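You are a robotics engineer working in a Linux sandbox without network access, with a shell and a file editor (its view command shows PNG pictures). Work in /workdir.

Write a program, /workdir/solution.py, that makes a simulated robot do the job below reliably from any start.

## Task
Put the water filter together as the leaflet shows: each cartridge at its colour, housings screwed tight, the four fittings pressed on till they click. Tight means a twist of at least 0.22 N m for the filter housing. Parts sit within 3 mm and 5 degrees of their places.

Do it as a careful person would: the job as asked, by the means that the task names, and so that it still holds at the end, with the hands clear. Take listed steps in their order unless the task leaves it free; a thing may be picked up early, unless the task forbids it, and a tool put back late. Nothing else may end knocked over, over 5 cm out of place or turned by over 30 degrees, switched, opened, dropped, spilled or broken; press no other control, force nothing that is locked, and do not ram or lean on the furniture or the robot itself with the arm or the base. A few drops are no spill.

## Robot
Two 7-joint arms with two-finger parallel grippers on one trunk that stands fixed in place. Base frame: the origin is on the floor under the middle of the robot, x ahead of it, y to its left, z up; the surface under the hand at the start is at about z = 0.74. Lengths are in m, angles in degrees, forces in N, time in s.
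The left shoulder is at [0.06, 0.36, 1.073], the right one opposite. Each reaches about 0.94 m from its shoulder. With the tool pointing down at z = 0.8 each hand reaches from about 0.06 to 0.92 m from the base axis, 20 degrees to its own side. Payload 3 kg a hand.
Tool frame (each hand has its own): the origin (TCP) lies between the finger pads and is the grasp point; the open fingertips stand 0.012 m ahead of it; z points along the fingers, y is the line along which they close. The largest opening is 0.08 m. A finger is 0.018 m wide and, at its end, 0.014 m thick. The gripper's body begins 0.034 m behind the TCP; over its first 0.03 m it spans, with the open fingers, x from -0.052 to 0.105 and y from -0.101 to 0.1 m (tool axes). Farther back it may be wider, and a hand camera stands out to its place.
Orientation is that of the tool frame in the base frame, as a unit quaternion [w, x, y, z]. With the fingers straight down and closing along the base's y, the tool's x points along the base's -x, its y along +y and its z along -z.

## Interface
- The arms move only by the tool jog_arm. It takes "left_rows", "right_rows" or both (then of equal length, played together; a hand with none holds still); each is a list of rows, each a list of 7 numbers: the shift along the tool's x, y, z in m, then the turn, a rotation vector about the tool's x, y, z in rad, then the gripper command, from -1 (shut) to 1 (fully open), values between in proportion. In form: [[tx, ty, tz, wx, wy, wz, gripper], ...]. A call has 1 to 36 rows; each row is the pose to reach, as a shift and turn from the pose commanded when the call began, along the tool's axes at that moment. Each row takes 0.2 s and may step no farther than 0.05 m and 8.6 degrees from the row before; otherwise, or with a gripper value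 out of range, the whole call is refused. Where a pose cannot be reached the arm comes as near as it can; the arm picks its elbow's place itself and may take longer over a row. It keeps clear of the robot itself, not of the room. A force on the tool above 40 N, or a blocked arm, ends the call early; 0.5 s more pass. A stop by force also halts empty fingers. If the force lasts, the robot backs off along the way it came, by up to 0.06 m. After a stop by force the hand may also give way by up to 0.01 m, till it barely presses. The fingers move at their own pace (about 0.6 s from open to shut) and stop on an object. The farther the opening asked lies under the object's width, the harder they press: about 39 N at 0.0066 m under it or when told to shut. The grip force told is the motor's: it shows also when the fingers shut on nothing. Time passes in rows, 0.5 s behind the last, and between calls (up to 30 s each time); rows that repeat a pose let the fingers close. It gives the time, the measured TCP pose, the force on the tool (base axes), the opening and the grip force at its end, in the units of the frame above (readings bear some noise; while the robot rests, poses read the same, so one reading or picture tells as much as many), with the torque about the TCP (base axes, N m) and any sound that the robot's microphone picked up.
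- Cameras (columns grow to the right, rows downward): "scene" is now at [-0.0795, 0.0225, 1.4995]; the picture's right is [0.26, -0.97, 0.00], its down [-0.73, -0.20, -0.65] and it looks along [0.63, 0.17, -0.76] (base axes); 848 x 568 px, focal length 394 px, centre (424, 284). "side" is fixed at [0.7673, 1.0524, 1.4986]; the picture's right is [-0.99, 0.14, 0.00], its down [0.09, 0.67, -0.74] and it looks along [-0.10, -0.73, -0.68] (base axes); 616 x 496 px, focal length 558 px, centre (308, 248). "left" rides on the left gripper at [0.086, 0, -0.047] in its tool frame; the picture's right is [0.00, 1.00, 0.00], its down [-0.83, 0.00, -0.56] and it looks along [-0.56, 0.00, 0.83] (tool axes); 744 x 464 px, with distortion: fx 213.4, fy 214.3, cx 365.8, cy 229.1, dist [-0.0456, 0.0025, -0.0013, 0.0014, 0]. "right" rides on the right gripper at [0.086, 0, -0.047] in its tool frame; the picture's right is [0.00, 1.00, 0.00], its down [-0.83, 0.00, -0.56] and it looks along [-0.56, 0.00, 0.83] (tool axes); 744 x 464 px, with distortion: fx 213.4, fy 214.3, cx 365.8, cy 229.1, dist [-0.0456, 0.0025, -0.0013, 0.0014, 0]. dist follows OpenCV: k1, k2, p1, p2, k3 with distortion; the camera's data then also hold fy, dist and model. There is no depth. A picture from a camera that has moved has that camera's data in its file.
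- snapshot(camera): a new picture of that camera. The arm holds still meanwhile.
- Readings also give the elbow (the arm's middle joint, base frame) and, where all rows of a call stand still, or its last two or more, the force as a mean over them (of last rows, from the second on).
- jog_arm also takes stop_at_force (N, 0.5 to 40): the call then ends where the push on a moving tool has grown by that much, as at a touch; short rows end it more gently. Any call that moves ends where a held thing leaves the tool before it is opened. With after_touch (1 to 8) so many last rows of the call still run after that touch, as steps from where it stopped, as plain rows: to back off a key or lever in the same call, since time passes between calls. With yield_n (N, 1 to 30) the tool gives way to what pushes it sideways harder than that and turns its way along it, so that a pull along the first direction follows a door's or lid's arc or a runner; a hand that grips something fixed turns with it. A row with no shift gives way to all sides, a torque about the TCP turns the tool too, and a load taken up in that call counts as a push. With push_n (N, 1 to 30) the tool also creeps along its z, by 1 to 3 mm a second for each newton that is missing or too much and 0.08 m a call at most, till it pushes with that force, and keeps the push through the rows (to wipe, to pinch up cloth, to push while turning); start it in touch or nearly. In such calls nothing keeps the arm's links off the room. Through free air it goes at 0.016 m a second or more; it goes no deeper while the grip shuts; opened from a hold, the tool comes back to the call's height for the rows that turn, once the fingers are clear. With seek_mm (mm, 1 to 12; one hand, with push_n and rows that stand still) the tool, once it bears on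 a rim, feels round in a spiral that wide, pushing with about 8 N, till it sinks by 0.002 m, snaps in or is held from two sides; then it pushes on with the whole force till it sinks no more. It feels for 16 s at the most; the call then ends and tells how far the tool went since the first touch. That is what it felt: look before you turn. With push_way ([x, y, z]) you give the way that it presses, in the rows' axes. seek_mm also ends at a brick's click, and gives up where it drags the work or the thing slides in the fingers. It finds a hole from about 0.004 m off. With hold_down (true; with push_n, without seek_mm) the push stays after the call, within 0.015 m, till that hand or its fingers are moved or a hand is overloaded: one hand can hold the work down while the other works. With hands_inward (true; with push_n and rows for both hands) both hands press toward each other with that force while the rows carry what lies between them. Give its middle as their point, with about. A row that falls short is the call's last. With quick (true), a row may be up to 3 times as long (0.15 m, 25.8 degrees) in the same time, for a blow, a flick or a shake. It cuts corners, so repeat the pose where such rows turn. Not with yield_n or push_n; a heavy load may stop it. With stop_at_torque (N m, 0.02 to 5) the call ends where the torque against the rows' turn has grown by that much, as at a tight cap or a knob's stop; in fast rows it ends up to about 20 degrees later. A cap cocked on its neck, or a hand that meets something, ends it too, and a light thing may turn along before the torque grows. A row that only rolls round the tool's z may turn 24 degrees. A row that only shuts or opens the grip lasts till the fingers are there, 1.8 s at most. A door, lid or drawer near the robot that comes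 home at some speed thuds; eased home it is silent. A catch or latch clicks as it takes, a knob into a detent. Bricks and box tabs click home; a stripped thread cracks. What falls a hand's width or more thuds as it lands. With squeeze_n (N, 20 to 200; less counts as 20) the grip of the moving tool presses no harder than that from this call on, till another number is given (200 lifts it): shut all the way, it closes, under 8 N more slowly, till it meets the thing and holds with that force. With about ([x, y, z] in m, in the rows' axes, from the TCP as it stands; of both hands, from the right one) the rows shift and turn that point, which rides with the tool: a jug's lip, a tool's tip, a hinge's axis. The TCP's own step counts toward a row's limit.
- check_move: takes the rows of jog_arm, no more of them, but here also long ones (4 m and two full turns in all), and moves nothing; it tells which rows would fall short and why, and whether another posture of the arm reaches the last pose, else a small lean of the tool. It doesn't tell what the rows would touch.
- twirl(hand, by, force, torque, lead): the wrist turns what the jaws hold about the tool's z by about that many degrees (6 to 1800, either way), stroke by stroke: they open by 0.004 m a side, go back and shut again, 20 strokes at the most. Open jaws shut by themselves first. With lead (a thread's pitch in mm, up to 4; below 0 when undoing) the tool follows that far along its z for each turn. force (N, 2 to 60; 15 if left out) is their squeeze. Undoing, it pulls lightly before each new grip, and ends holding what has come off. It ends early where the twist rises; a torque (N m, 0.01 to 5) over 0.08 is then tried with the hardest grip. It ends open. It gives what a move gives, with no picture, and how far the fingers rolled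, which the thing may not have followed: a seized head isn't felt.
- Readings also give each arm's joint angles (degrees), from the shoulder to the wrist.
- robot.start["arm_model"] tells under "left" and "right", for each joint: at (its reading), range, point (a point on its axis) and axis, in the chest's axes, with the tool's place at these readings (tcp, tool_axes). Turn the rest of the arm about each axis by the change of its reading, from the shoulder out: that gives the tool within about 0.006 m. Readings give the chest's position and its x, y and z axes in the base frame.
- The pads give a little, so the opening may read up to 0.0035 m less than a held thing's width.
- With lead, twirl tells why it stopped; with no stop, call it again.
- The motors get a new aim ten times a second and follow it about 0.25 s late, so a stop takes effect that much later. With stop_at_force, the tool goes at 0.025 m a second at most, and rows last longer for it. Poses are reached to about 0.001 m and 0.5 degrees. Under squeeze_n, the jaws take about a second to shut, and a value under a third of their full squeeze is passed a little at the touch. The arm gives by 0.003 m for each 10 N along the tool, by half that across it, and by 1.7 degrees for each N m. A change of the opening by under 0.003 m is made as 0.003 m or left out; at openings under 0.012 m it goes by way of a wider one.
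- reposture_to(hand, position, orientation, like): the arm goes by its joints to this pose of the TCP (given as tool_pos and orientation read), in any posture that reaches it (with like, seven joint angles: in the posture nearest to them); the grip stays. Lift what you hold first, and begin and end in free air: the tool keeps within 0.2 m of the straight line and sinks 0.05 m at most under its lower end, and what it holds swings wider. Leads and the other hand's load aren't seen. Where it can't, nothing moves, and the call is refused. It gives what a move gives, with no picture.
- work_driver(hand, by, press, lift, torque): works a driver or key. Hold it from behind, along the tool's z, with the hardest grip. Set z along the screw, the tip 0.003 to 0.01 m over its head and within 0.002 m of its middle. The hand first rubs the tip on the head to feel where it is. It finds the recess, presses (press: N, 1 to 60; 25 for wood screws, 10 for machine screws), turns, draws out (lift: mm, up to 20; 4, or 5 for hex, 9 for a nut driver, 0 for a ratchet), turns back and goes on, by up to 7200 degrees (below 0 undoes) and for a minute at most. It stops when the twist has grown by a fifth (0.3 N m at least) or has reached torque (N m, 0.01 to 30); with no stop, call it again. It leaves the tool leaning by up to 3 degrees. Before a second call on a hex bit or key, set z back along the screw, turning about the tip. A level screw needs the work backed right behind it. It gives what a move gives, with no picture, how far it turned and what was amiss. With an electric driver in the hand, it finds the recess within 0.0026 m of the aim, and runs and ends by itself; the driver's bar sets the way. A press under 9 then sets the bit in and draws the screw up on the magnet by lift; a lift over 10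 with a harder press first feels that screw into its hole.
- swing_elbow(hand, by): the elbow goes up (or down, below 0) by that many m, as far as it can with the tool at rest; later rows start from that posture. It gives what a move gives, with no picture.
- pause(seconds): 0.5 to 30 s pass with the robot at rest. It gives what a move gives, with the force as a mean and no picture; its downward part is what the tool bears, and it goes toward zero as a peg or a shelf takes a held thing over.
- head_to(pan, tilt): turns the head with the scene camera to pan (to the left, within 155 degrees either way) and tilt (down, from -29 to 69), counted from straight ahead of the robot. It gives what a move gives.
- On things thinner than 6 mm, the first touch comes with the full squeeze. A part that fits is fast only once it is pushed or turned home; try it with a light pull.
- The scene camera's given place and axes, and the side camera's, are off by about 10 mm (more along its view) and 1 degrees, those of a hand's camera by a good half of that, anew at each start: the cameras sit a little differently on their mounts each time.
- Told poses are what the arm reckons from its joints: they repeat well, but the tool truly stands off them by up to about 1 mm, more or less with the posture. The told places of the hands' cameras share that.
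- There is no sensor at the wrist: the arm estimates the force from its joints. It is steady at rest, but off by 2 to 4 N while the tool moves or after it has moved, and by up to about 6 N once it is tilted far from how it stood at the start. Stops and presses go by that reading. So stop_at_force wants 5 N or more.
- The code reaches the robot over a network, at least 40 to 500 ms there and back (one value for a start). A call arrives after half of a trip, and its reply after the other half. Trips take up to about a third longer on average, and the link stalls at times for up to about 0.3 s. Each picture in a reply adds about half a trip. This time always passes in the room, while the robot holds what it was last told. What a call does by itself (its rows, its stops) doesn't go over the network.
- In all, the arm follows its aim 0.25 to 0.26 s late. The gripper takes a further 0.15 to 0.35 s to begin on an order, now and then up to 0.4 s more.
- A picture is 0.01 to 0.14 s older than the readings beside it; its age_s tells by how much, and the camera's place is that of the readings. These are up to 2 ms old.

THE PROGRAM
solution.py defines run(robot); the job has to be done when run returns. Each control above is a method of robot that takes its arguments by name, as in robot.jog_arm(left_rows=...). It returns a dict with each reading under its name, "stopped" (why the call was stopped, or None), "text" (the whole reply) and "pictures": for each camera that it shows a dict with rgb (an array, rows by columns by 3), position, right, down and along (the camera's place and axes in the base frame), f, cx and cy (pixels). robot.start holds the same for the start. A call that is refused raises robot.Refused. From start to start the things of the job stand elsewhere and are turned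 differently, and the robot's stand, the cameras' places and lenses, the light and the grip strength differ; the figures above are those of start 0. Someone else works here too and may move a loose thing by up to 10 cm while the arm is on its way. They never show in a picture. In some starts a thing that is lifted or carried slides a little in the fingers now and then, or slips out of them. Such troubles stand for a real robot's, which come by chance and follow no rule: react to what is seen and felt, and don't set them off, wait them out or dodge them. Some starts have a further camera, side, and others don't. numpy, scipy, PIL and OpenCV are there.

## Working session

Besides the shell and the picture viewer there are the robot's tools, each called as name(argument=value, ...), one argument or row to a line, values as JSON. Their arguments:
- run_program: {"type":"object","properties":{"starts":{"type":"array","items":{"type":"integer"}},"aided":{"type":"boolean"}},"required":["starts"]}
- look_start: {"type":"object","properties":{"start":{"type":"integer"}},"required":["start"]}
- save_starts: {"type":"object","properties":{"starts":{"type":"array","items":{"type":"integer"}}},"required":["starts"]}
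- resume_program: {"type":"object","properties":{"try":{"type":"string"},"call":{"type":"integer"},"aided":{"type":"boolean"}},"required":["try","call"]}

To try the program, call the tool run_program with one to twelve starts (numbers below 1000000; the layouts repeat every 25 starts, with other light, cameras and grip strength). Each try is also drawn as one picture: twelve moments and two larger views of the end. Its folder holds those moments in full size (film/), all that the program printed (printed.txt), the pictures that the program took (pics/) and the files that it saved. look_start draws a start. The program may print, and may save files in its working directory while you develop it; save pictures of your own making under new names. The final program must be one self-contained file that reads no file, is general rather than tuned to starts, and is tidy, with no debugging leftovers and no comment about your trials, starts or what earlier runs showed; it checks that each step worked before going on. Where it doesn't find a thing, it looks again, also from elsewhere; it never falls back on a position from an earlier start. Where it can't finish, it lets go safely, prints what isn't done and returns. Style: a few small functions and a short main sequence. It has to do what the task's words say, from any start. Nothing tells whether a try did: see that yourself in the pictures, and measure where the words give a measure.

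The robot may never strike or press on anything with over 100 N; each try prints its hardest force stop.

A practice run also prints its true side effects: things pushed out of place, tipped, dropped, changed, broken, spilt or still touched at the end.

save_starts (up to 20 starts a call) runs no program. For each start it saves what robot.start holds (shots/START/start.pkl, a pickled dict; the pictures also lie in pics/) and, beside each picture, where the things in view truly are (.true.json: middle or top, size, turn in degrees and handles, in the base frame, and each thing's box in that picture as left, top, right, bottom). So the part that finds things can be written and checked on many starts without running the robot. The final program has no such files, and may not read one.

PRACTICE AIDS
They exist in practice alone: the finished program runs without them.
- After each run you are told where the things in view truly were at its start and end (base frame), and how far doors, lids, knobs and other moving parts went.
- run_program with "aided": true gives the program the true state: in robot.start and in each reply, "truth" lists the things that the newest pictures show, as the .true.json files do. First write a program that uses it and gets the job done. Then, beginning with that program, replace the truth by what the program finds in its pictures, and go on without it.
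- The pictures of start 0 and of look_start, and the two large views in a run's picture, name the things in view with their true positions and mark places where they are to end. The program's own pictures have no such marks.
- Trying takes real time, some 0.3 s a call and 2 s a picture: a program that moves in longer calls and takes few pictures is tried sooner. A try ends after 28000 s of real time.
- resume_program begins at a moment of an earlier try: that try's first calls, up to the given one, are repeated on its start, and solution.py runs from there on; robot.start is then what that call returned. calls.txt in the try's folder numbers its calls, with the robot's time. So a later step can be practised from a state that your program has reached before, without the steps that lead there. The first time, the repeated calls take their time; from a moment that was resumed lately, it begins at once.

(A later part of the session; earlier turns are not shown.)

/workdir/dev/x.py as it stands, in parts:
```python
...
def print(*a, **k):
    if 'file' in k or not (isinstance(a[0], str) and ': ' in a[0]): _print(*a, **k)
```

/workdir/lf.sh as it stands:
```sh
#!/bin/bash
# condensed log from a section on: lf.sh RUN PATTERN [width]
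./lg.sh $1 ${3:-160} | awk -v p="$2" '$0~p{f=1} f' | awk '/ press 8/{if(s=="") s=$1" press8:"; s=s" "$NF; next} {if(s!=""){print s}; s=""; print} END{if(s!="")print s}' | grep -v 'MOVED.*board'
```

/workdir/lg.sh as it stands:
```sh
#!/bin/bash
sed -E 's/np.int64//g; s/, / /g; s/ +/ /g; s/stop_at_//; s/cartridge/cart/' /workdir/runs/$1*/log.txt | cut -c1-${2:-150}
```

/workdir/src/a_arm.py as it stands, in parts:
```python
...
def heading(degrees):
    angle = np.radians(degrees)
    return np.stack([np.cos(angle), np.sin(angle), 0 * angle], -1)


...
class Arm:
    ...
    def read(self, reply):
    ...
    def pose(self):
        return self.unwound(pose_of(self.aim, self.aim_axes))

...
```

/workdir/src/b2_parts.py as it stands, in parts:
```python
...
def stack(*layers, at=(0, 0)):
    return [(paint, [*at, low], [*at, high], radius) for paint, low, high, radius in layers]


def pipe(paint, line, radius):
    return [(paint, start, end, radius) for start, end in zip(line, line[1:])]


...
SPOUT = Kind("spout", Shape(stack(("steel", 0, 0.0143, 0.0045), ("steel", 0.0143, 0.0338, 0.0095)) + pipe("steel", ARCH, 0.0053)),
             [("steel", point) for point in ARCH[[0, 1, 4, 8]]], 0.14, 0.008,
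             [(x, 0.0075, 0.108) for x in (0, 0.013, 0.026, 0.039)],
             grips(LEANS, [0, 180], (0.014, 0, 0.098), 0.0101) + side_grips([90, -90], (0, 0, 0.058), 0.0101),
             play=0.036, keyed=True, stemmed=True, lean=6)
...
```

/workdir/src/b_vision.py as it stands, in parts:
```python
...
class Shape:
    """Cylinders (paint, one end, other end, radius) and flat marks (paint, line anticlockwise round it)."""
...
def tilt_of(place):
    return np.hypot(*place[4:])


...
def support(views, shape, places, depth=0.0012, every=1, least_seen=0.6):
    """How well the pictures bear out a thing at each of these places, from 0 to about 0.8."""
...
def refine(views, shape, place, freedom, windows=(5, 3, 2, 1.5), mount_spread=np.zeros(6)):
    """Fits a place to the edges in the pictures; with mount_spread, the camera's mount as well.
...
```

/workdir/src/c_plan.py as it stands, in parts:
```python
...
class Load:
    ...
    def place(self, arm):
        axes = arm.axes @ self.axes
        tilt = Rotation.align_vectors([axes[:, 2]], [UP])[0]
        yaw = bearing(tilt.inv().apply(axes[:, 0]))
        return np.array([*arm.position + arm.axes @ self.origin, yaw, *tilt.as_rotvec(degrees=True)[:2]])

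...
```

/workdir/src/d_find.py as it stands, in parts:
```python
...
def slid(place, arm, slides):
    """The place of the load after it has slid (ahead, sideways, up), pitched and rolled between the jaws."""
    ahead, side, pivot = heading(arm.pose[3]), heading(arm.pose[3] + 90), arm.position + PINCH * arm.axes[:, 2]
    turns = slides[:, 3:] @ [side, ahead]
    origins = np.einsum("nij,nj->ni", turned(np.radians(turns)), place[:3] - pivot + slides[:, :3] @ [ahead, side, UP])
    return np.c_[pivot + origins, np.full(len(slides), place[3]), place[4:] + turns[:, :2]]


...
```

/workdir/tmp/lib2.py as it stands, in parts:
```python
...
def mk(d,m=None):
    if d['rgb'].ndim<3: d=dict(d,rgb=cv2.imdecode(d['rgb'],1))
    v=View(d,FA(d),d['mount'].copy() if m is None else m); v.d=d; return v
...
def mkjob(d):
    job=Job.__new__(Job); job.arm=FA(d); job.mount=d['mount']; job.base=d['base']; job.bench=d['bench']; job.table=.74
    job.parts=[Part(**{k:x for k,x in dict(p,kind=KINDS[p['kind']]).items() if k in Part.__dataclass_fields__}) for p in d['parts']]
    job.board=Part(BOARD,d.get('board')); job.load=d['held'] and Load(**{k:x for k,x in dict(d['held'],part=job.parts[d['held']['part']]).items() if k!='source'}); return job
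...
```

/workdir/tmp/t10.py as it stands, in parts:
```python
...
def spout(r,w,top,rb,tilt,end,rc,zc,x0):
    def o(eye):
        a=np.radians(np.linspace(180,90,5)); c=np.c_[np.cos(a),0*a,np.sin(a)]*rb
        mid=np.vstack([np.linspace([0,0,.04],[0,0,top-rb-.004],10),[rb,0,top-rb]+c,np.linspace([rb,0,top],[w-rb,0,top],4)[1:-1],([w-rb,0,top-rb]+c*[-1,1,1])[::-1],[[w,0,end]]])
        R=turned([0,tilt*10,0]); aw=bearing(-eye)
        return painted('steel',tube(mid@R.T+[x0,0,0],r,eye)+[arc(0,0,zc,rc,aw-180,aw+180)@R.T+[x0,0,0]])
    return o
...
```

```bash
cd /workdir && for r in 037_start0 037_start23 037_start30 037_start36 037_start7 037_start9 038_start27 038_start35 038_start37; do echo "## $r"; ./lf.sh $r '===== spout' 130 | head -22 | grep -v -e ' base ok' -e ' sight ' | cut -c1-260; done
```

```text
## 037_start0
 498 933 ===== spout [-0.162 -0.022 0 90]
 498 933 plan [180.0 15.0 0.014 0.0 0.098 0.01] pick [-33.0 21.0] False swing 20 0s
 501 939 spout True False [0.8684 0.6366 0.7480 127 -5 -4] [0.25] err [-0.7 1.3 -1.0] yaw 0.6 tilt 4
 503 942 spout True False [0.8681 0.6369 0.7480 127 -5 -4] [0.12] err [-1.1 1.6 -1.0] yaw 0.6 tilt 4
 508 952 taken 0.0106 0.0104
 513 962 load ok ([0.28] 'err [-2.4 2.9 -0.0] yaw -0.7 tilt 3') 0.0104 
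 516 967 load ok ([0.31] 'err [-1.6 2.3 -0.6] yaw -0.6 tilt 3') 0.0104 
518 press8: 1.9
 519 974 !! {'force': 33} the force on the tool changed by as much ['heard: snap'] [0.532 0.175 0.87] [-5.1 -1.3 2.6] 0.0104
 519 974 press 33 left -1.1
 524 981 MOVED tap knob [0.515 0.195 0.784] 137.0 0 from [0.512 0.199 0.784]
 524 981 confirm True err [-0.1 0.4 0.0] yaw -1.0 tilt 0
## 037_start23
 522 1007 ===== spout [-0.162 -0.022 0 90]
 522 1007 plan [180.0 0.0 0.014 0.0 0.098 0.01] pick [-46.0 6.0] False swing 0 1s
 525 1014 spout True False [0.7836 0.6267 0.7480 134 -4 -4] [0.44] err [0.3 0.6 -1.0] yaw -0.2 tilt 5
 527 1016 spout True False [0.7836 0.6265 0.7480 134 -4 -4] [0.39] err [0.3 0.4 -1.0] yaw -0.2 tilt 5
 532 1026 taken 0.0101 0.0101
 537 1036 load ok ([0.27] 'err [0.8 -1.7 -2.3] yaw 0.2 tilt 3') 0.0101 
 540 1041 load ok ([0.39] 'err [1.4 -1.2 -1.9] yaw 0.1 tilt 3') 0.0101 
542 press8: 11.8 11.7 11.9 11.9 11.8 12.1 12.0 11.4 11.6 12.0 11.6 12.0 11.8 11.9 11.5 11.9 11.8 12.0 11.7 11.8 11.9 12.0 11.4 11.8 11.8 11.7 -0.3
 621 1168 !! {'force': 33} the force on the tool changed by as much ['heard: snap'] [0.564 0.172 0.869] [-3.5 -1.4 3.1] 0.0102
 621 1168 press 33 left -2.5
 626 1175 MOVED filter base [0.675 0.285 0.765] -137.0 0 from [0.671 0.287 0.765]
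 626 1175 MOVED carbon cart [0.679 0.288 0.819] 122.0 0 from [0.675 0.289 0.819]
 626 1175 MOVED housing seal [0.614 0.228 0.776] 180.0 0 from [0.61 0.23 0.776]
 626 1175 MOVED mineral cart [0.614 0.228 0.819] 173.0 0 from [0.61 0.23 0.819]
 626 1175 MOVED filter housing [0.613 0.228 0.832] 69.0 0 from [0.609 0.23 0.832]
 626 1175 MOVED filter housing [0.678 0.288 0.832] 67.0 0 from [0.674 0.289 0.832]
 626 1175 MOVED tap knob [0.543 0.195 0.784] 145.0 0 from [0.539 0.199 0.784]
## 037_start30
 502 911 ===== spout [-0.162 -0.022 0 90]
 502 911 plan [180.0 0.0 0.014 0.0 0.098 0.01] pick [-41.0 6.0] False swing 0 0s
 505 917 spout True False [0.8069 0.6604 0.7480 139 -4 -5] [0.42] err [-1.8 0.9 -1.0] yaw 0.2 tilt 5
 507 919 spout True False [0.8064 0.6608 0.7480 139 -4 -5] [0.39] err [-2.3 1.2 -1.0] yaw 0.2 tilt 5
 512 929 taken 0.0103 0.0103
 517 939 load ok ([0.24] 'err [-1.4 1.0 0.6] yaw 0.6 tilt 1') 0.0103 
 520 944 load ok ([0.29] 'err [-1.4 1.0 0.4] yaw 0.2 tilt 0') 0.0103 
522 press8: 1.3
 523 951 !! {'force': 33} the force on the tool changed by as much ['heard: snap'] [0.521 0.182 0.868] [1.3 -2.0 1.8] 0.0103
 523 951 press 33 left -3.4
 528 957 confirm True err [0.2 0.1 0.0] yaw -0.2 tilt 0
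## 037_start36
## 037_start7
 611 1164 ===== spout [-0.162 -0.022 0 90]
 611 1164 plan [180.0 0.0 0.014 0.0 0.098 0.01] pick [-46.0 6.0] False swing 0 1s
 614 1171 spout True False [0.7848 0.6265 0.7480 134 -4 -4] [0.4] err [-0.5 1.3 -1.0] yaw 1.2 tilt 4
 616 1173 spout True False [0.7847 0.6263 0.7480 134 -4 -4] [0.46] err [-0.6 1.1 -1.0] yaw 1.2 tilt 4
 621 1182 taken 0.0101 0.0101
 626 1191 load ok ([0.33] 'err [-0.7 1.3 -0.5] yaw -0.0 tilt 2') 0.0101 
 629 1196 load ok ([0.41] 'err [-0.4 0.6 -0.6] yaw -0.0 tilt 2') 0.0101 
631 press8: 0.9
 632 1204 !! {'force': 33} the force on the tool changed by as much ['heard: snap'] [0.533 0.194 0.869] [3.1 -0.1 1.2] 0.0101
 632 1204 press 33 left -2.5
 637 1210 MOVED filter housing [0.59 0.242 0.832] 35.0 0 from [0.586 0.243 0.832]
 637 1210 confirm True err [0.3 0.5 0.0] yaw -0.5 tilt 0
## 037_start9
## 038_start27
1183 1865 ===== spout [-0.162 -0.022 0 90]
1183 1865 plan [180.0 0.0 0.014 0.0 0.098 0.01] pick [-44.0 6.0] False swing 0 0s
1186 1870 spout True False [0.8245 0.6016 0.7480 136 -4 -4] [0.38] err [-1.4 1.9 -1.0] yaw 0.1 tilt 4
1188 1872 spout True False [0.8241 0.6019 0.7480 136 -4 -4] [0.41] err [-1.8 2.2 -1.0] yaw 0.1 tilt 4
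1193 1880 taken 0.01 0.01 dz 0.1
1198 1889 load ok ([0.27] 'err [-2.6 2.4 -0.5] yaw -0.2 tilt 2') 0.01 
1201 1893 load ok ([0.25] 'err [-2.2 2.7 -0.7] yaw 0.4 tilt 2') 0.01 
1203 press8: 1.4
1204 1900 !! {'force': 33} the held thing left the tool; the comman ['heard: snap'] [0.533 0.172 0.855] [-1.6 1.8 1.3] 0.0
1204 1900 TROUBLE <run_path>.Trouble: stopped in row 13 (left hand): the held thing left
1209 1904 MOVED spout [0.534 0.171 0.828] -140.0 0 from [0.532 0.172 0.857]
1209 1904 MOVED tap knob [0.515 0.193 0.784] 159.0 0 from [0.512 0.197 0.784]
1209 1904 HUNT spout
1212 1907 spout False False [0.5417 0.1606 0.7567 129 -0 -0] [0.38] err [-2.7 2.6 -17.3] yaw -0.6 tilt 0
1212 1907 spout True True [0.5432 0.1587 0.7760 129 -5 -4] [0.38] err [-4.8 4.7 -0.0] yaw -0.6 tilt 0
1212 1907 found [0.5432 0.1587 0.7760 129 -5 -4] 0s
## 038_start35
1076 1751 ===== spout [-0.162 -0.022 0 90]
1076 1751 plan [180.0 0.0 0.014 0.0 0.098 0.01] pick [-39.0 6.0] False swing 0 0s
1079 1757 spout True False [0.8222 0.6734 0.7480 141 -4 -5] [0.46] err [-1.0 1.2 -1.0] yaw 0.3 tilt 5
1081 1759 spout True False [0.8217 0.6739 0.7480 141 -4 -5] [0.25] err [-1.5 1.7 -1.0] yaw 0.3 tilt 5
1086 1768 taken 0.0099 0.0099 dz 0.6
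1088 1771 DROPPED at [0.803 0.689 0.879]
1088 1771 TROUBLE <run_path>.Trouble: emulated: left the tool
1093 1779 HUNT spout
1096 1784 spout True False [0.8214 0.6728 0.7480 141 -4 -5] [0.34] err [-1.7 0.7 -1.0] yaw 0.0 tilt 5
1096 1784 found [0.8214 0.6728 0.7480 141 -4 -5] 0s
1096 1784 plan [180.0 0.0 0.014 0.0 0.098 0.01] pick [-39.0 6.0] False swing 0 0s
1099 1788 spout True False [0.8223 0.6729 0.7480 141 -4 -5] [0.37] err [-0.9 0.8 -1.0] yaw 0.0 tilt 5
1101 1790 spout True False [0.8222 0.6730 0.7480 141 -4 -5] [0.34] err [-1.0 0.9 -1.0] yaw 0.0 tilt 5
1106 1798 taken 0.0102 0.0102 dz 0.5
1111 1808 load ok ([0.0] 'err [-2.9 2.4 2.2] yaw -0.2 tilt 1') 0.0099 
## 038_start37
 986 1809 ===== spout [-0.162 -0.022 0 90]
 986 1809 plan [180.0 0.0 0.014 0.0 0.098 0.01] pick [-42.0 6.0] False swing 0 0s
 989 1815 spout True False [0.8088 0.6197 0.7480 138 -4 -4] [0.3] err [0.4 -0.6 -0.0] yaw 0.1 tilt 6
 991 1816 spout True False [0.8087 0.6195 0.7480 138 -4 -4] [0.34] err [0.3 -0.8 -0.0] yaw 0.1 tilt 6
 996 1825 taken 0.0102 0.0102 dz -0.6
1001 1834 load SLID ([0.17] 'err [-1.3 0.4 -0.0] yaw 0.3 tilt 0') 0.0102 [0.4510 0.2534 0.7747 136 -2 -1]err [-0.2 -0.7 -1.9] yaw 
1004 1838 load ok ([0.35] 'err [-0.6 -1.5 -1.7] yaw 0.6 tilt 2') 0.0102 
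1006 press8: -0.3
1007 1845 !! {'force': 33} the force on the tool changed by as much ['heard: snap'] [0.528 0.181 0.868] [-2.0 1.4 1.4] 0.0102
1007 1845 press 33 left -4.9
1012 1850 confirm True err [-0.6 -0.9 0.0] yaw -0.3 tilt 0
```

```bash
cd /workdir && cat > tmp/k7.py <<'E'
exec(open('tmp/lib2.py').read())
S=pickle.load(open('tmp/spout.pkl','rb'))
ARCH=ARCH.copy(); ARCH[0,2]=.036; ARCH[-1,2]=.0803; ARCH[5:,0]+=.0006
def arc(z,r,a): return [0,0,z]+r*heading(a)
def model(rb,rt,dz=0):
    return Shape(stack(("steel", 0.001, 0.0143, 0.0045), ("steel", 0.0143, 0.035+dz, rb)) + pipe("steel", ARCH, rt),[("white",arc(.0336+dz,rb,np.linspace(-40,40,13))),("white",arc(.036+dz,rb-.0022,np.linspace(40,-40,13)))])
for a in [(.0095,.0053,0),(.009,.0053,0),(.009,.0051,0),(.0092,.005,0)]:
  shape=model(*a); print(a); E=[]
  for r,ds,f,p in S:
    out=[]
    for d in ds:
            d['held'].pop('source',None); job=mkjob(d); v=mk(d); known=d['load']; ah=heading(job.arm.pose[3])
            if d is ds[0]: first=(job.load.origin,job.load.axes)
            job.load.origin,job.load.axes=first; known=job.load.place(job.arm)
            spread=np.array(SPOUT.slides)
            steps = np.array(list(itertools.product([-1.5, 0, 1.5], [0], np.arange(-15, 4) / 3, np.arange(-12, 13) / 3,[0])))
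            g=slid(known,job.arm,steps*spread); sc=support([v],shape,g,.002,least_seen=.4)-.003*(steps**2).sum(1)
            ps=[known]+[refine([v],shape,x,slid(x,job.arm,np.diag(spread))-x) for x in [known,*g[np.argsort(-sc)[:2]]]]
            ss=support([v],shape,ps,least_seen=.4); k=(ss+[-1,.03,0,0]).argmax(); q=ps[k]
            out.append('%5.1f %5.1f t%.0f s%.2f (%.2f)'%((q-known)[:3]@ah*1000,(q-known)[2]*1000,tilt_of(q),ss[k],ss[0]))
    print('  ',r,' | '.join(out))
E
timeout 550 python tmp/k7.py; ./lf.sh 037_start23 '===== spout' | grep felt;  ./lf.sh 032_start21 '===== spout' 200| head -20; ./lf.sh 032_start14 '===== spout' 200| head -14; ./lf.sh 038_start35 '===== spout' 200| sed -n '16,40p'
```

```text
(0.0095, 0.0053, 0)
   032_start14   5.5  -3.6 t3 s0.36 (0.16) |   7.3  -3.4 t6 s0.30 (0.15)
   032_start21  15.1  -2.7 t7 s0.19 (0.12) |  11.5  -0.2 t6 s0.30 (0.19)
   037_start0   1.3   0.5 t2 s0.39 (0.20) |   5.0  -0.3 t2 s0.36 (0.23)
   037_start23  -0.4  -0.4 t0 s0.42 (0.35) |  -0.9   0.4 t0 s0.44 (0.41)
   037_start30   4.9  -0.2 t3 s0.42 (0.19) |   4.7  -0.4 t3 s0.36 (0.18)
   037_start7   2.4   0.7 t1 s0.45 (0.29) |   3.4  -0.0 t2 s0.47 (0.31)
   038_start27   5.4  -1.8 t1 s0.44 (0.26) |   5.2  -2.1 t0 s0.43 (0.20)
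   038_start35   3.5  -0.3 t2 s0.32 (0.06) |   8.3  -4.9 t2 s0.39 (0.08)
   038_start37   4.7  -1.2 t3 s0.42 (0.20) |   4.5  -2.3 t0 s0.40 (0.17)
(0.009, 0.0053, 0)
   032_start14   0.1  -1.5 t0 s0.30 (0.16) |   9.0  -4.2 t7 s0.31 (0.13)
   032_start21  15.1   0.4 t11 s0.23 (0.11) |  11.2  -0.2 t6 s0.29 (0.16)
   037_start0   4.3  -0.4 t1 s0.39 (0.22) |   4.3  -0.4 t1 s0.38 (0.23)
   037_start23  -1.3   0.3 t0 s0.43 (0.31) |  -1.7   0.3 t0 s0.43 (0.35)
   037_start30   4.1  -0.6 t3 s0.44 (0.30) |   3.9  -0.4 t3 s0.36 (0.20)
   037_start7   1.4   0.6 t1 s0.43 (0.37) |   2.5   0.1 t1 s0.45 (0.35)
   038_start27   4.6  -1.0 t2 s0.43 (0.26) |   3.9  -0.7 t1 s0.36 (0.20)
   038_start35   3.0  -0.1 t2 s0.34 (0.11) |   7.5  -3.9 t2 s0.38 (0.11)
   038_start37   3.6  -1.2 t2 s0.43 (0.28) |   3.6  -2.0 t1 s0.41 (0.23)
(0.009, 0.0051, 0)
   032_start14  -0.3  -1.1 t0 s0.29 (0.16) |  12.0  -6.9 t7 s0.30 (0.13)
   032_start21  15.8   0.6 t11 s0.23 (0.11) |  11.2  -0.5 t5 s0.30 (0.14)
   037_start0   2.0   0.9 t0 s0.40 (0.22) |   4.0   0.4 t2 s0.36 (0.24)
   037_start23  -1.4  -0.5 t1 s0.41 (0.32) |  -2.2   0.1 t1 s0.42 (0.35)
   037_start30   4.1  -1.0 t2 s0.43 (0.31) |   3.2  -2.3 t0 s0.40 (0.23)
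   037_start7   2.8  -0.9 t1 s0.46 (0.39) |   2.0   1.1 t2 s0.46 (0.37)
   038_start27   4.3  -0.4 t2 s0.45 (0.27) |   3.9  -0.7 t1 s0.42 (0.26)
   038_start35   2.6  -0.6 t1 s0.37 (0.14) |   7.4  -4.5 t2 s0.36 (0.11)
   038_start37   3.2  -0.7 t2 s0.42 (0.31) |   3.3  -0.9 t0 s0.41 (0.26)
(0.0092, 0.005, 0)
   032_start14   4.8  -4.3 t1 s0.30 (0.16) |  -0.2  -0.4 t1 s0.27 (0.16)
   032_start21  13.7  -1.3 t6 s0.21 (0.12) |  11.5  -0.4 t6 s0.32 (0.17)
   037_start0  -0.6   2.1 t2 s0.40 (0.22) |   4.1   0.8 t3 s0.36 (0.24)
   037_start23  -1.2  -0.3 t1 s0.40 (0.36) |  -1.7   0.1 t1 s0.42 (0.36)
   037_start30  -0.1   2.8 t1 s0.44 (0.29) |   3.3  -2.0 t0 s0.41 (0.24)
   037_start7   3.0  -0.7 t1 s0.46 (0.36) |   1.5   1.8 t2 s0.48 (0.34)
   038_start27   4.4   0.6 t3 s0.43 (0.27) |   4.0  -0.4 t1 s0.43 (0.27)
   038_start35   2.2   0.2 t1 s0.35 (0.15) |   7.3  -2.0 t4 s0.38 (0.15)
   038_start37   3.6  -0.5 t2 s0.46 (0.29) |   3.4  -1.1 t0 s0.42 (0.26)
 766 1732 ===== spout [-0.162 -0.022 0 90]
 776 1751 sight spout ok [0.8225 0.5982 0.7457 119 -2 0] [0.25 0.2 0.1] err [-6.1 -2.4 -0.7] yaw -9.0 tilt 6
 776 1751 plan [180.0 0.0 0.014 0.0 0.098 0.01] pick [-61.0 2.0] False 130 1s
 779 1757 sight spout ok [0.8249 0.6040 0.7457 125 -2 0] [0.35] err [-5.2 2.4 -0.7] yaw -2.9 tilt 6
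 781 1759 sight spout ok [0.8262 0.6019 0.7457 124 -2 0] [0.32] err [-3.6 0.5 -0.7] yaw -4.0 tilt 6
 786 1768 taken 0.0101 0.0101
 791 1779 load ok ([0.2] 'err [-3.7 -0.1 -1.7] yaw -0.2 tilt 5') 0.0101 
 791 1779 base ok [0.6567 0.2743 0.774 39.8025] [0.5] err [-0.4 0.7 0.0] yaw -0.2 tilt 0
 794 1784 load ok ([0.26] 'err [-4.0 0.5 -1.6] yaw -0.2 tilt 5') 0.0101 
 794 1784 base ok [0.6564 0.274 0.774 39.7473] [0.68] err [-0.6 0.4 0.0] yaw -0.3 tilt 0
796 press8: 10.3 10.6 10.2 10.6 10.3 10.3 10.4 10.2 10.3 10.3 10.5 -1.8
 830 1845 !! {'force': 33} the force on the tool changed by as much ['heard: snap'] [0.538 0.165 0.869] [-3.5 1.8 3.8] 0.0101
 830 1845 press 33 left -2.9
 835 1851 base ok [0.6563 0.2745 0.774 39.6896] [0.65] err [-0.8 -0.1 0.0] yaw -0.3 tilt 0
 835 1851 sight spout ok [0.5453 0.1556 0.7740 127 0 0] [0.2] err [-0.6 1.8 0.0] yaw -2.0 tilt 0
 722 1222 ===== spout [-0.162 -0.022 0 90]
 732 1238 sight spout ok [0.8366 0.6553 0.7511 129 -4 -3] [0.35 0.24 0.32] err [-2.0 -1.3 3.5] yaw -2.8 tilt 6
 732 1238 plan [180.0 20.0 0.014 0.0 0.098 0.01] pick [-51.0 25.0] False 131 1s
 735 1244 sight spout ok [0.8364 0.6567 0.7511 128 -4 -3] [0.25] err [-1.8 0.3 3.5] yaw -4.4 tilt 6
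 737 1246 sight spout ok [0.8371 0.6563 0.7511 127 -4 -3] [0.27] err [-0.8 0.1 3.5] yaw -5.5 tilt 6
 743 1257 taken 0.0102 0.0102
 748 1266 load ok ([0.1] 'err [-2.2 -0.9 2.9] yaw 0.3 tilt 2') 0.0101 
 748 1266 base ok [0.6674 0.2576 0.774 40.5247] [0.4] err [-1.7 -0.0 0.0] yaw -0.5 tilt 0
 751 1270 load ok ([0.09] 'err [-1.7 -0.5 2.7] yaw 0.5 tilt 2') 0.0101 
 751 1270 base ok [0.668 0.2575 0.774 40.4978] [0.77] err [-1.0 -0.1 0.0] yaw -0.5 tilt 0
753 press8: 15.5 4.0
 757 1281 !! {'force': 33} the force on the tool changed by as much ['heard: snap'] [0.55 0.146 0.87] [-0.3 2.2 3.0] 0.0108
 757 1281 press 33 left -3.6
 762 1286 base ok [0.6673 0.2577 0.774 40.5343] [0.65] err [-0.7 0.1 0.0] yaw -0.5 tilt 0
1099 1788 sight board ok [0.7671 0.6051 0.7480 51 0 0] [0.75] 
1099 1788 spout True False [0.8223 0.6729 0.7480 141 -4 -5] [0.37] err [-0.9 0.8 -1.0] yaw 0.0 tilt 5
1101 1790 sight board ok [0.7672 0.6050 0.7480 51 0 0] [0.73] 
1101 1790 spout True False [0.8222 0.6730 0.7480 141 -4 -5] [0.34] err [-1.0 0.9 -1.0] yaw 0.0 tilt 5
1106 1798 taken 0.0102 0.0102 dz 0.5
1111 1808 load ok ([0.0] 'err [-2.9 2.4 2.2] yaw -0.2 tilt 1') 0.0099 
1111 1808 base ok [0.6338 0.2944 0.774 43.7296] [0.53] err [-1.0 0.6 0.0] yaw -0.3 tilt 0
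1114 1812 load SLID ([0.12] 'err [-2.1 3.1 1.3] yaw -0.2 tilt 1') 0.0099 [0.5391 0.1593 0.7982 134 -2 -2]err [2.5 -1.8 -3.8] yaw -0.2 tilt 1
1114 1812 base ok [0.6338 0.2942 0.774 43.6935] [0.6] err [-1.1 0.5 0.0] yaw -0.3 tilt 0
1116 1813 load ok ([0.27] 'err [2.9 -1.1 -3.7] yaw -0.6 tilt 3') 0.0099 
1116 1813 base ok [0.634 0.2942 0.774 43.6967] [0.54] err [-0.9 0.5 0.0] yaw -0.3 tilt 0
1118 press8: 10.3 10.3 10.1 10.2 10.2 10.1 10.1 10.1 10.0 10.3 9.9 10.0 9.9 9.9 9.8 10.1 10.1 6.6
1169 1884 felt at [-4.5 0.0]
1170 1888 press 33 left -6.2
1171 1891 press 33 left -6.5
1176 1900 press 33 left 1.7
1178 1905 press 33 left 0.9
1183 1914 press 33 left 1.4
1185 1920 press 33 left 1.7
1188 1924 TROUBLE <run_path>.Trouble: it does not click
1193 1929 MOVED spout [0.401 0.146 0.748] 98.0 94 from [0.439 0.264 0.827]
1193 1929 MOVED tap knob [0.523 0.203 0.786] -174.0 88 from [0.52 0.2 0.786]
1193 1929 base ok [0.6341 0.2945 0.774 43.708] [0.56] err [-0.8 0.7 0.0] yaw -0.3 tilt 0
1193 1929 HUNT spout
1196 1932 sight board NO [0.7672 0.6050 0.7480 51 0 0] [0.0] 
```

```bash
cd /workdir && cp -r src src_v2 && cat tmp/nr2.py; cat dev/x3.py; cat tmp/pall.sh tmp/chk.py; grep -h "out of reach" -r runs/04[01]*/printed.txt | cut -c1-300 | head
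```

```text
exec(open('tmp/lib2.py').read())
C=pickle.load(open('tmp/noroom.pkl','rb'))
for i in map(int,sys.argv[1:]):
    r,n,idx,place,ds=C[i]; job=mkjob(ds[-1]); part=job.parts[idx]; part.place=place; part.lost=False; kind=part.kind
    t0=time.time(); pick,turns=grip_costs(job,part,place,kind.play); put=grip_costs(job,part,job.target(part),RELEASE)[0]
    sp=spare_places(job,part)
    print(i,kind.name,'pick',{tuple(np.round(g[:3],3).tolist()):round(c) for g,c in zip(kind.grips,pick) if c<999},'seat pitches',[g[1] for g,c in zip(kind.grips,put) if c<999][-2:],'spots',len(sp))
    try: w=plan(job,part); print('   PLAN',w.grip,w.pick(part)[3:].round(),w.spot,'%.0fs'%(time.time()-t0))
    except Trouble as e:
      for g in np.array(kind.grips):
        turns = np.array([0]) if kind.keyed else AZIMUTHS + bearing(place[4:]) - place[3]
        poses,slant=grasp_poses(np.array([kind.spun(place,t) if t else place for t in turns]),g); fair=(slant<.35)&(np.abs(poses[:,4])<60)
        if not fair.any() or g[1] not in(50,90): continue
        P=poses[fair]; posts=job.posts(part); L=links_at(job.arm,P)
        M=np.c_[clearance(job,hand_at(P,BODY),posts),clearance(job,L,posts)-LINK,clearance(job,hand_at(P,finger_points(g[5]+kind.play)),posts),.7194-np.linalg.norm(L[:,0]-job.arm.shoulder,axis=1)]
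        k=M.min(1).argmax(); print('     ',g[:3],P[k,3:].round(),'body,link,finger,spare',(M[k]*1000).round(),'roll %.0f'%wrapped(P[k,3]-bearing(P[k,:3]-job.arm.shoulder)+45))

def _run(robot):
    job = restore(robot, STATE); arm = job.arm; part = job.load.part; job.load=None
    def truth(tag):
        o=_S.get('last'); job.look(); t=min([t for t in _S['truth'] if 'filter housing' in t['name']], key=lambda t: np.linalg.norm(t['centre'][:2]-job.base[:2]))
        log(tag, t['centre'], t['yaw'], t['tilt'], r3(arm.position,4), o and o['left_ft_torque'], o and o['left_ft_force'], o and o.get('stopped'))
    truth('start')
    for _ in range(8):
        start = job.over_base([*part.seat[:2], 0.096, -32, 0])
        arm.grip(0.068)
        arm.go(start, spin=110, quick=True)
        arm.grip(0)
        arm.move(arm.pose - [0, 0, 0, 116, 0], spin=100 if _<6 else 27, push_n=10, stop_at_torque=0.5)
        truth('turn')
        if arm.stopped: break
    for k in range(14):
        arm.move(lifted(arm.pose,.001), speed=.005, stop_at_force=30); truth('pull')
        if arm.stopped: break
    _S['job']=None
cd /workdir; (python tmp/plan3.py $(seq 0 12) > tmp/p1.txt &  python tmp/plan3.py $(seq 13 24) > tmp/p2.txt; wait); cat tmp/p1.txt tmp/p2.txt > tmp/p.txt; python - <<'E'
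import re
for l in open('/workdir/tmp/p.txt'):
    P=l.split('|'); o=' |'.join(p.strip() for p in P if 'NO ROOM' in p or ('seal' not in p and max(map(float,re.search(r' c ([\w.]+),([\w.]+)',p).groups()))>=9) or ('STAGE' in p and 'elbow' not in p))
    if o or l.count('STAGE')!=1: print(l[:5],o,l.count('STAGE'))
E
import ast,builtins,os
src=open('/workdir/solution.py').read(); t=ast.parse(src)
defs=set(dir(builtins))
for n in ast.walk(t):
    if isinstance(n,(ast.FunctionDef,ast.ClassDef)): defs.add(n.name)
    if isinstance(n,ast.arg): defs.add(n.arg)
    if isinstance(n,ast.Name) and isinstance(n.ctx,ast.Store): defs.add(n.id)
    if isinstance(n,ast.alias): defs.add((n.asname or n.name).split('.')[0])
    if isinstance(n,ast.ExceptHandler) and n.name: defs.add(n.name)
print('undefined',{n.id for n in ast.walk(t) if isinstance(n,ast.Name) and n.id not in defs})
os.chdir('/tmp'); exec(src)
['clock: 1881.7', 'left_tool_pos: [0.7291, 0.5727, 0.9039]', 'left_orientation: [0.072, 0.885, 0.435, -0.149]', 'left_ft_force: [1.3, 0.1, -1.3]', 'left_ft_torque: [-0.18, 0.16, 0.07]', 'left_gripper_width: 0.0422', 'left_finger_force: 0.1', 'left_joint angles: [-163.8, -83.2, 92.0, 61.7, 85.3, 110.
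['left_tool_pos: [0.7288, 0.5717, 0.9037]', 'left_joint angles: [-163.6, -83.2, 91.9, 61.7, 84.9, 110.6, -174.2]', 'left_elbow: [0.3849, 0.351, 1.108]', 'left hand out of reach, approached as far as the arm can: row 1 (row 1: joint 1 at its end (1 is at the shoulder); short by 0.002 m and 6.0 degree
['left_tool_pos: [0.7292, 0.5707, 0.8955]', 'left_joint angles: [-163.6, -83.8, 92.2, 61.3, 84.8, 110.1, -175.9]', 'left_elbow: [0.385, 0.351, 1.1038]', 'left hand out of reach, approached as far as the arm can: row 1 (row 1: joint 1 at its end (1 is at the shoulder); short by 0.017 m and 4.0 degree
```

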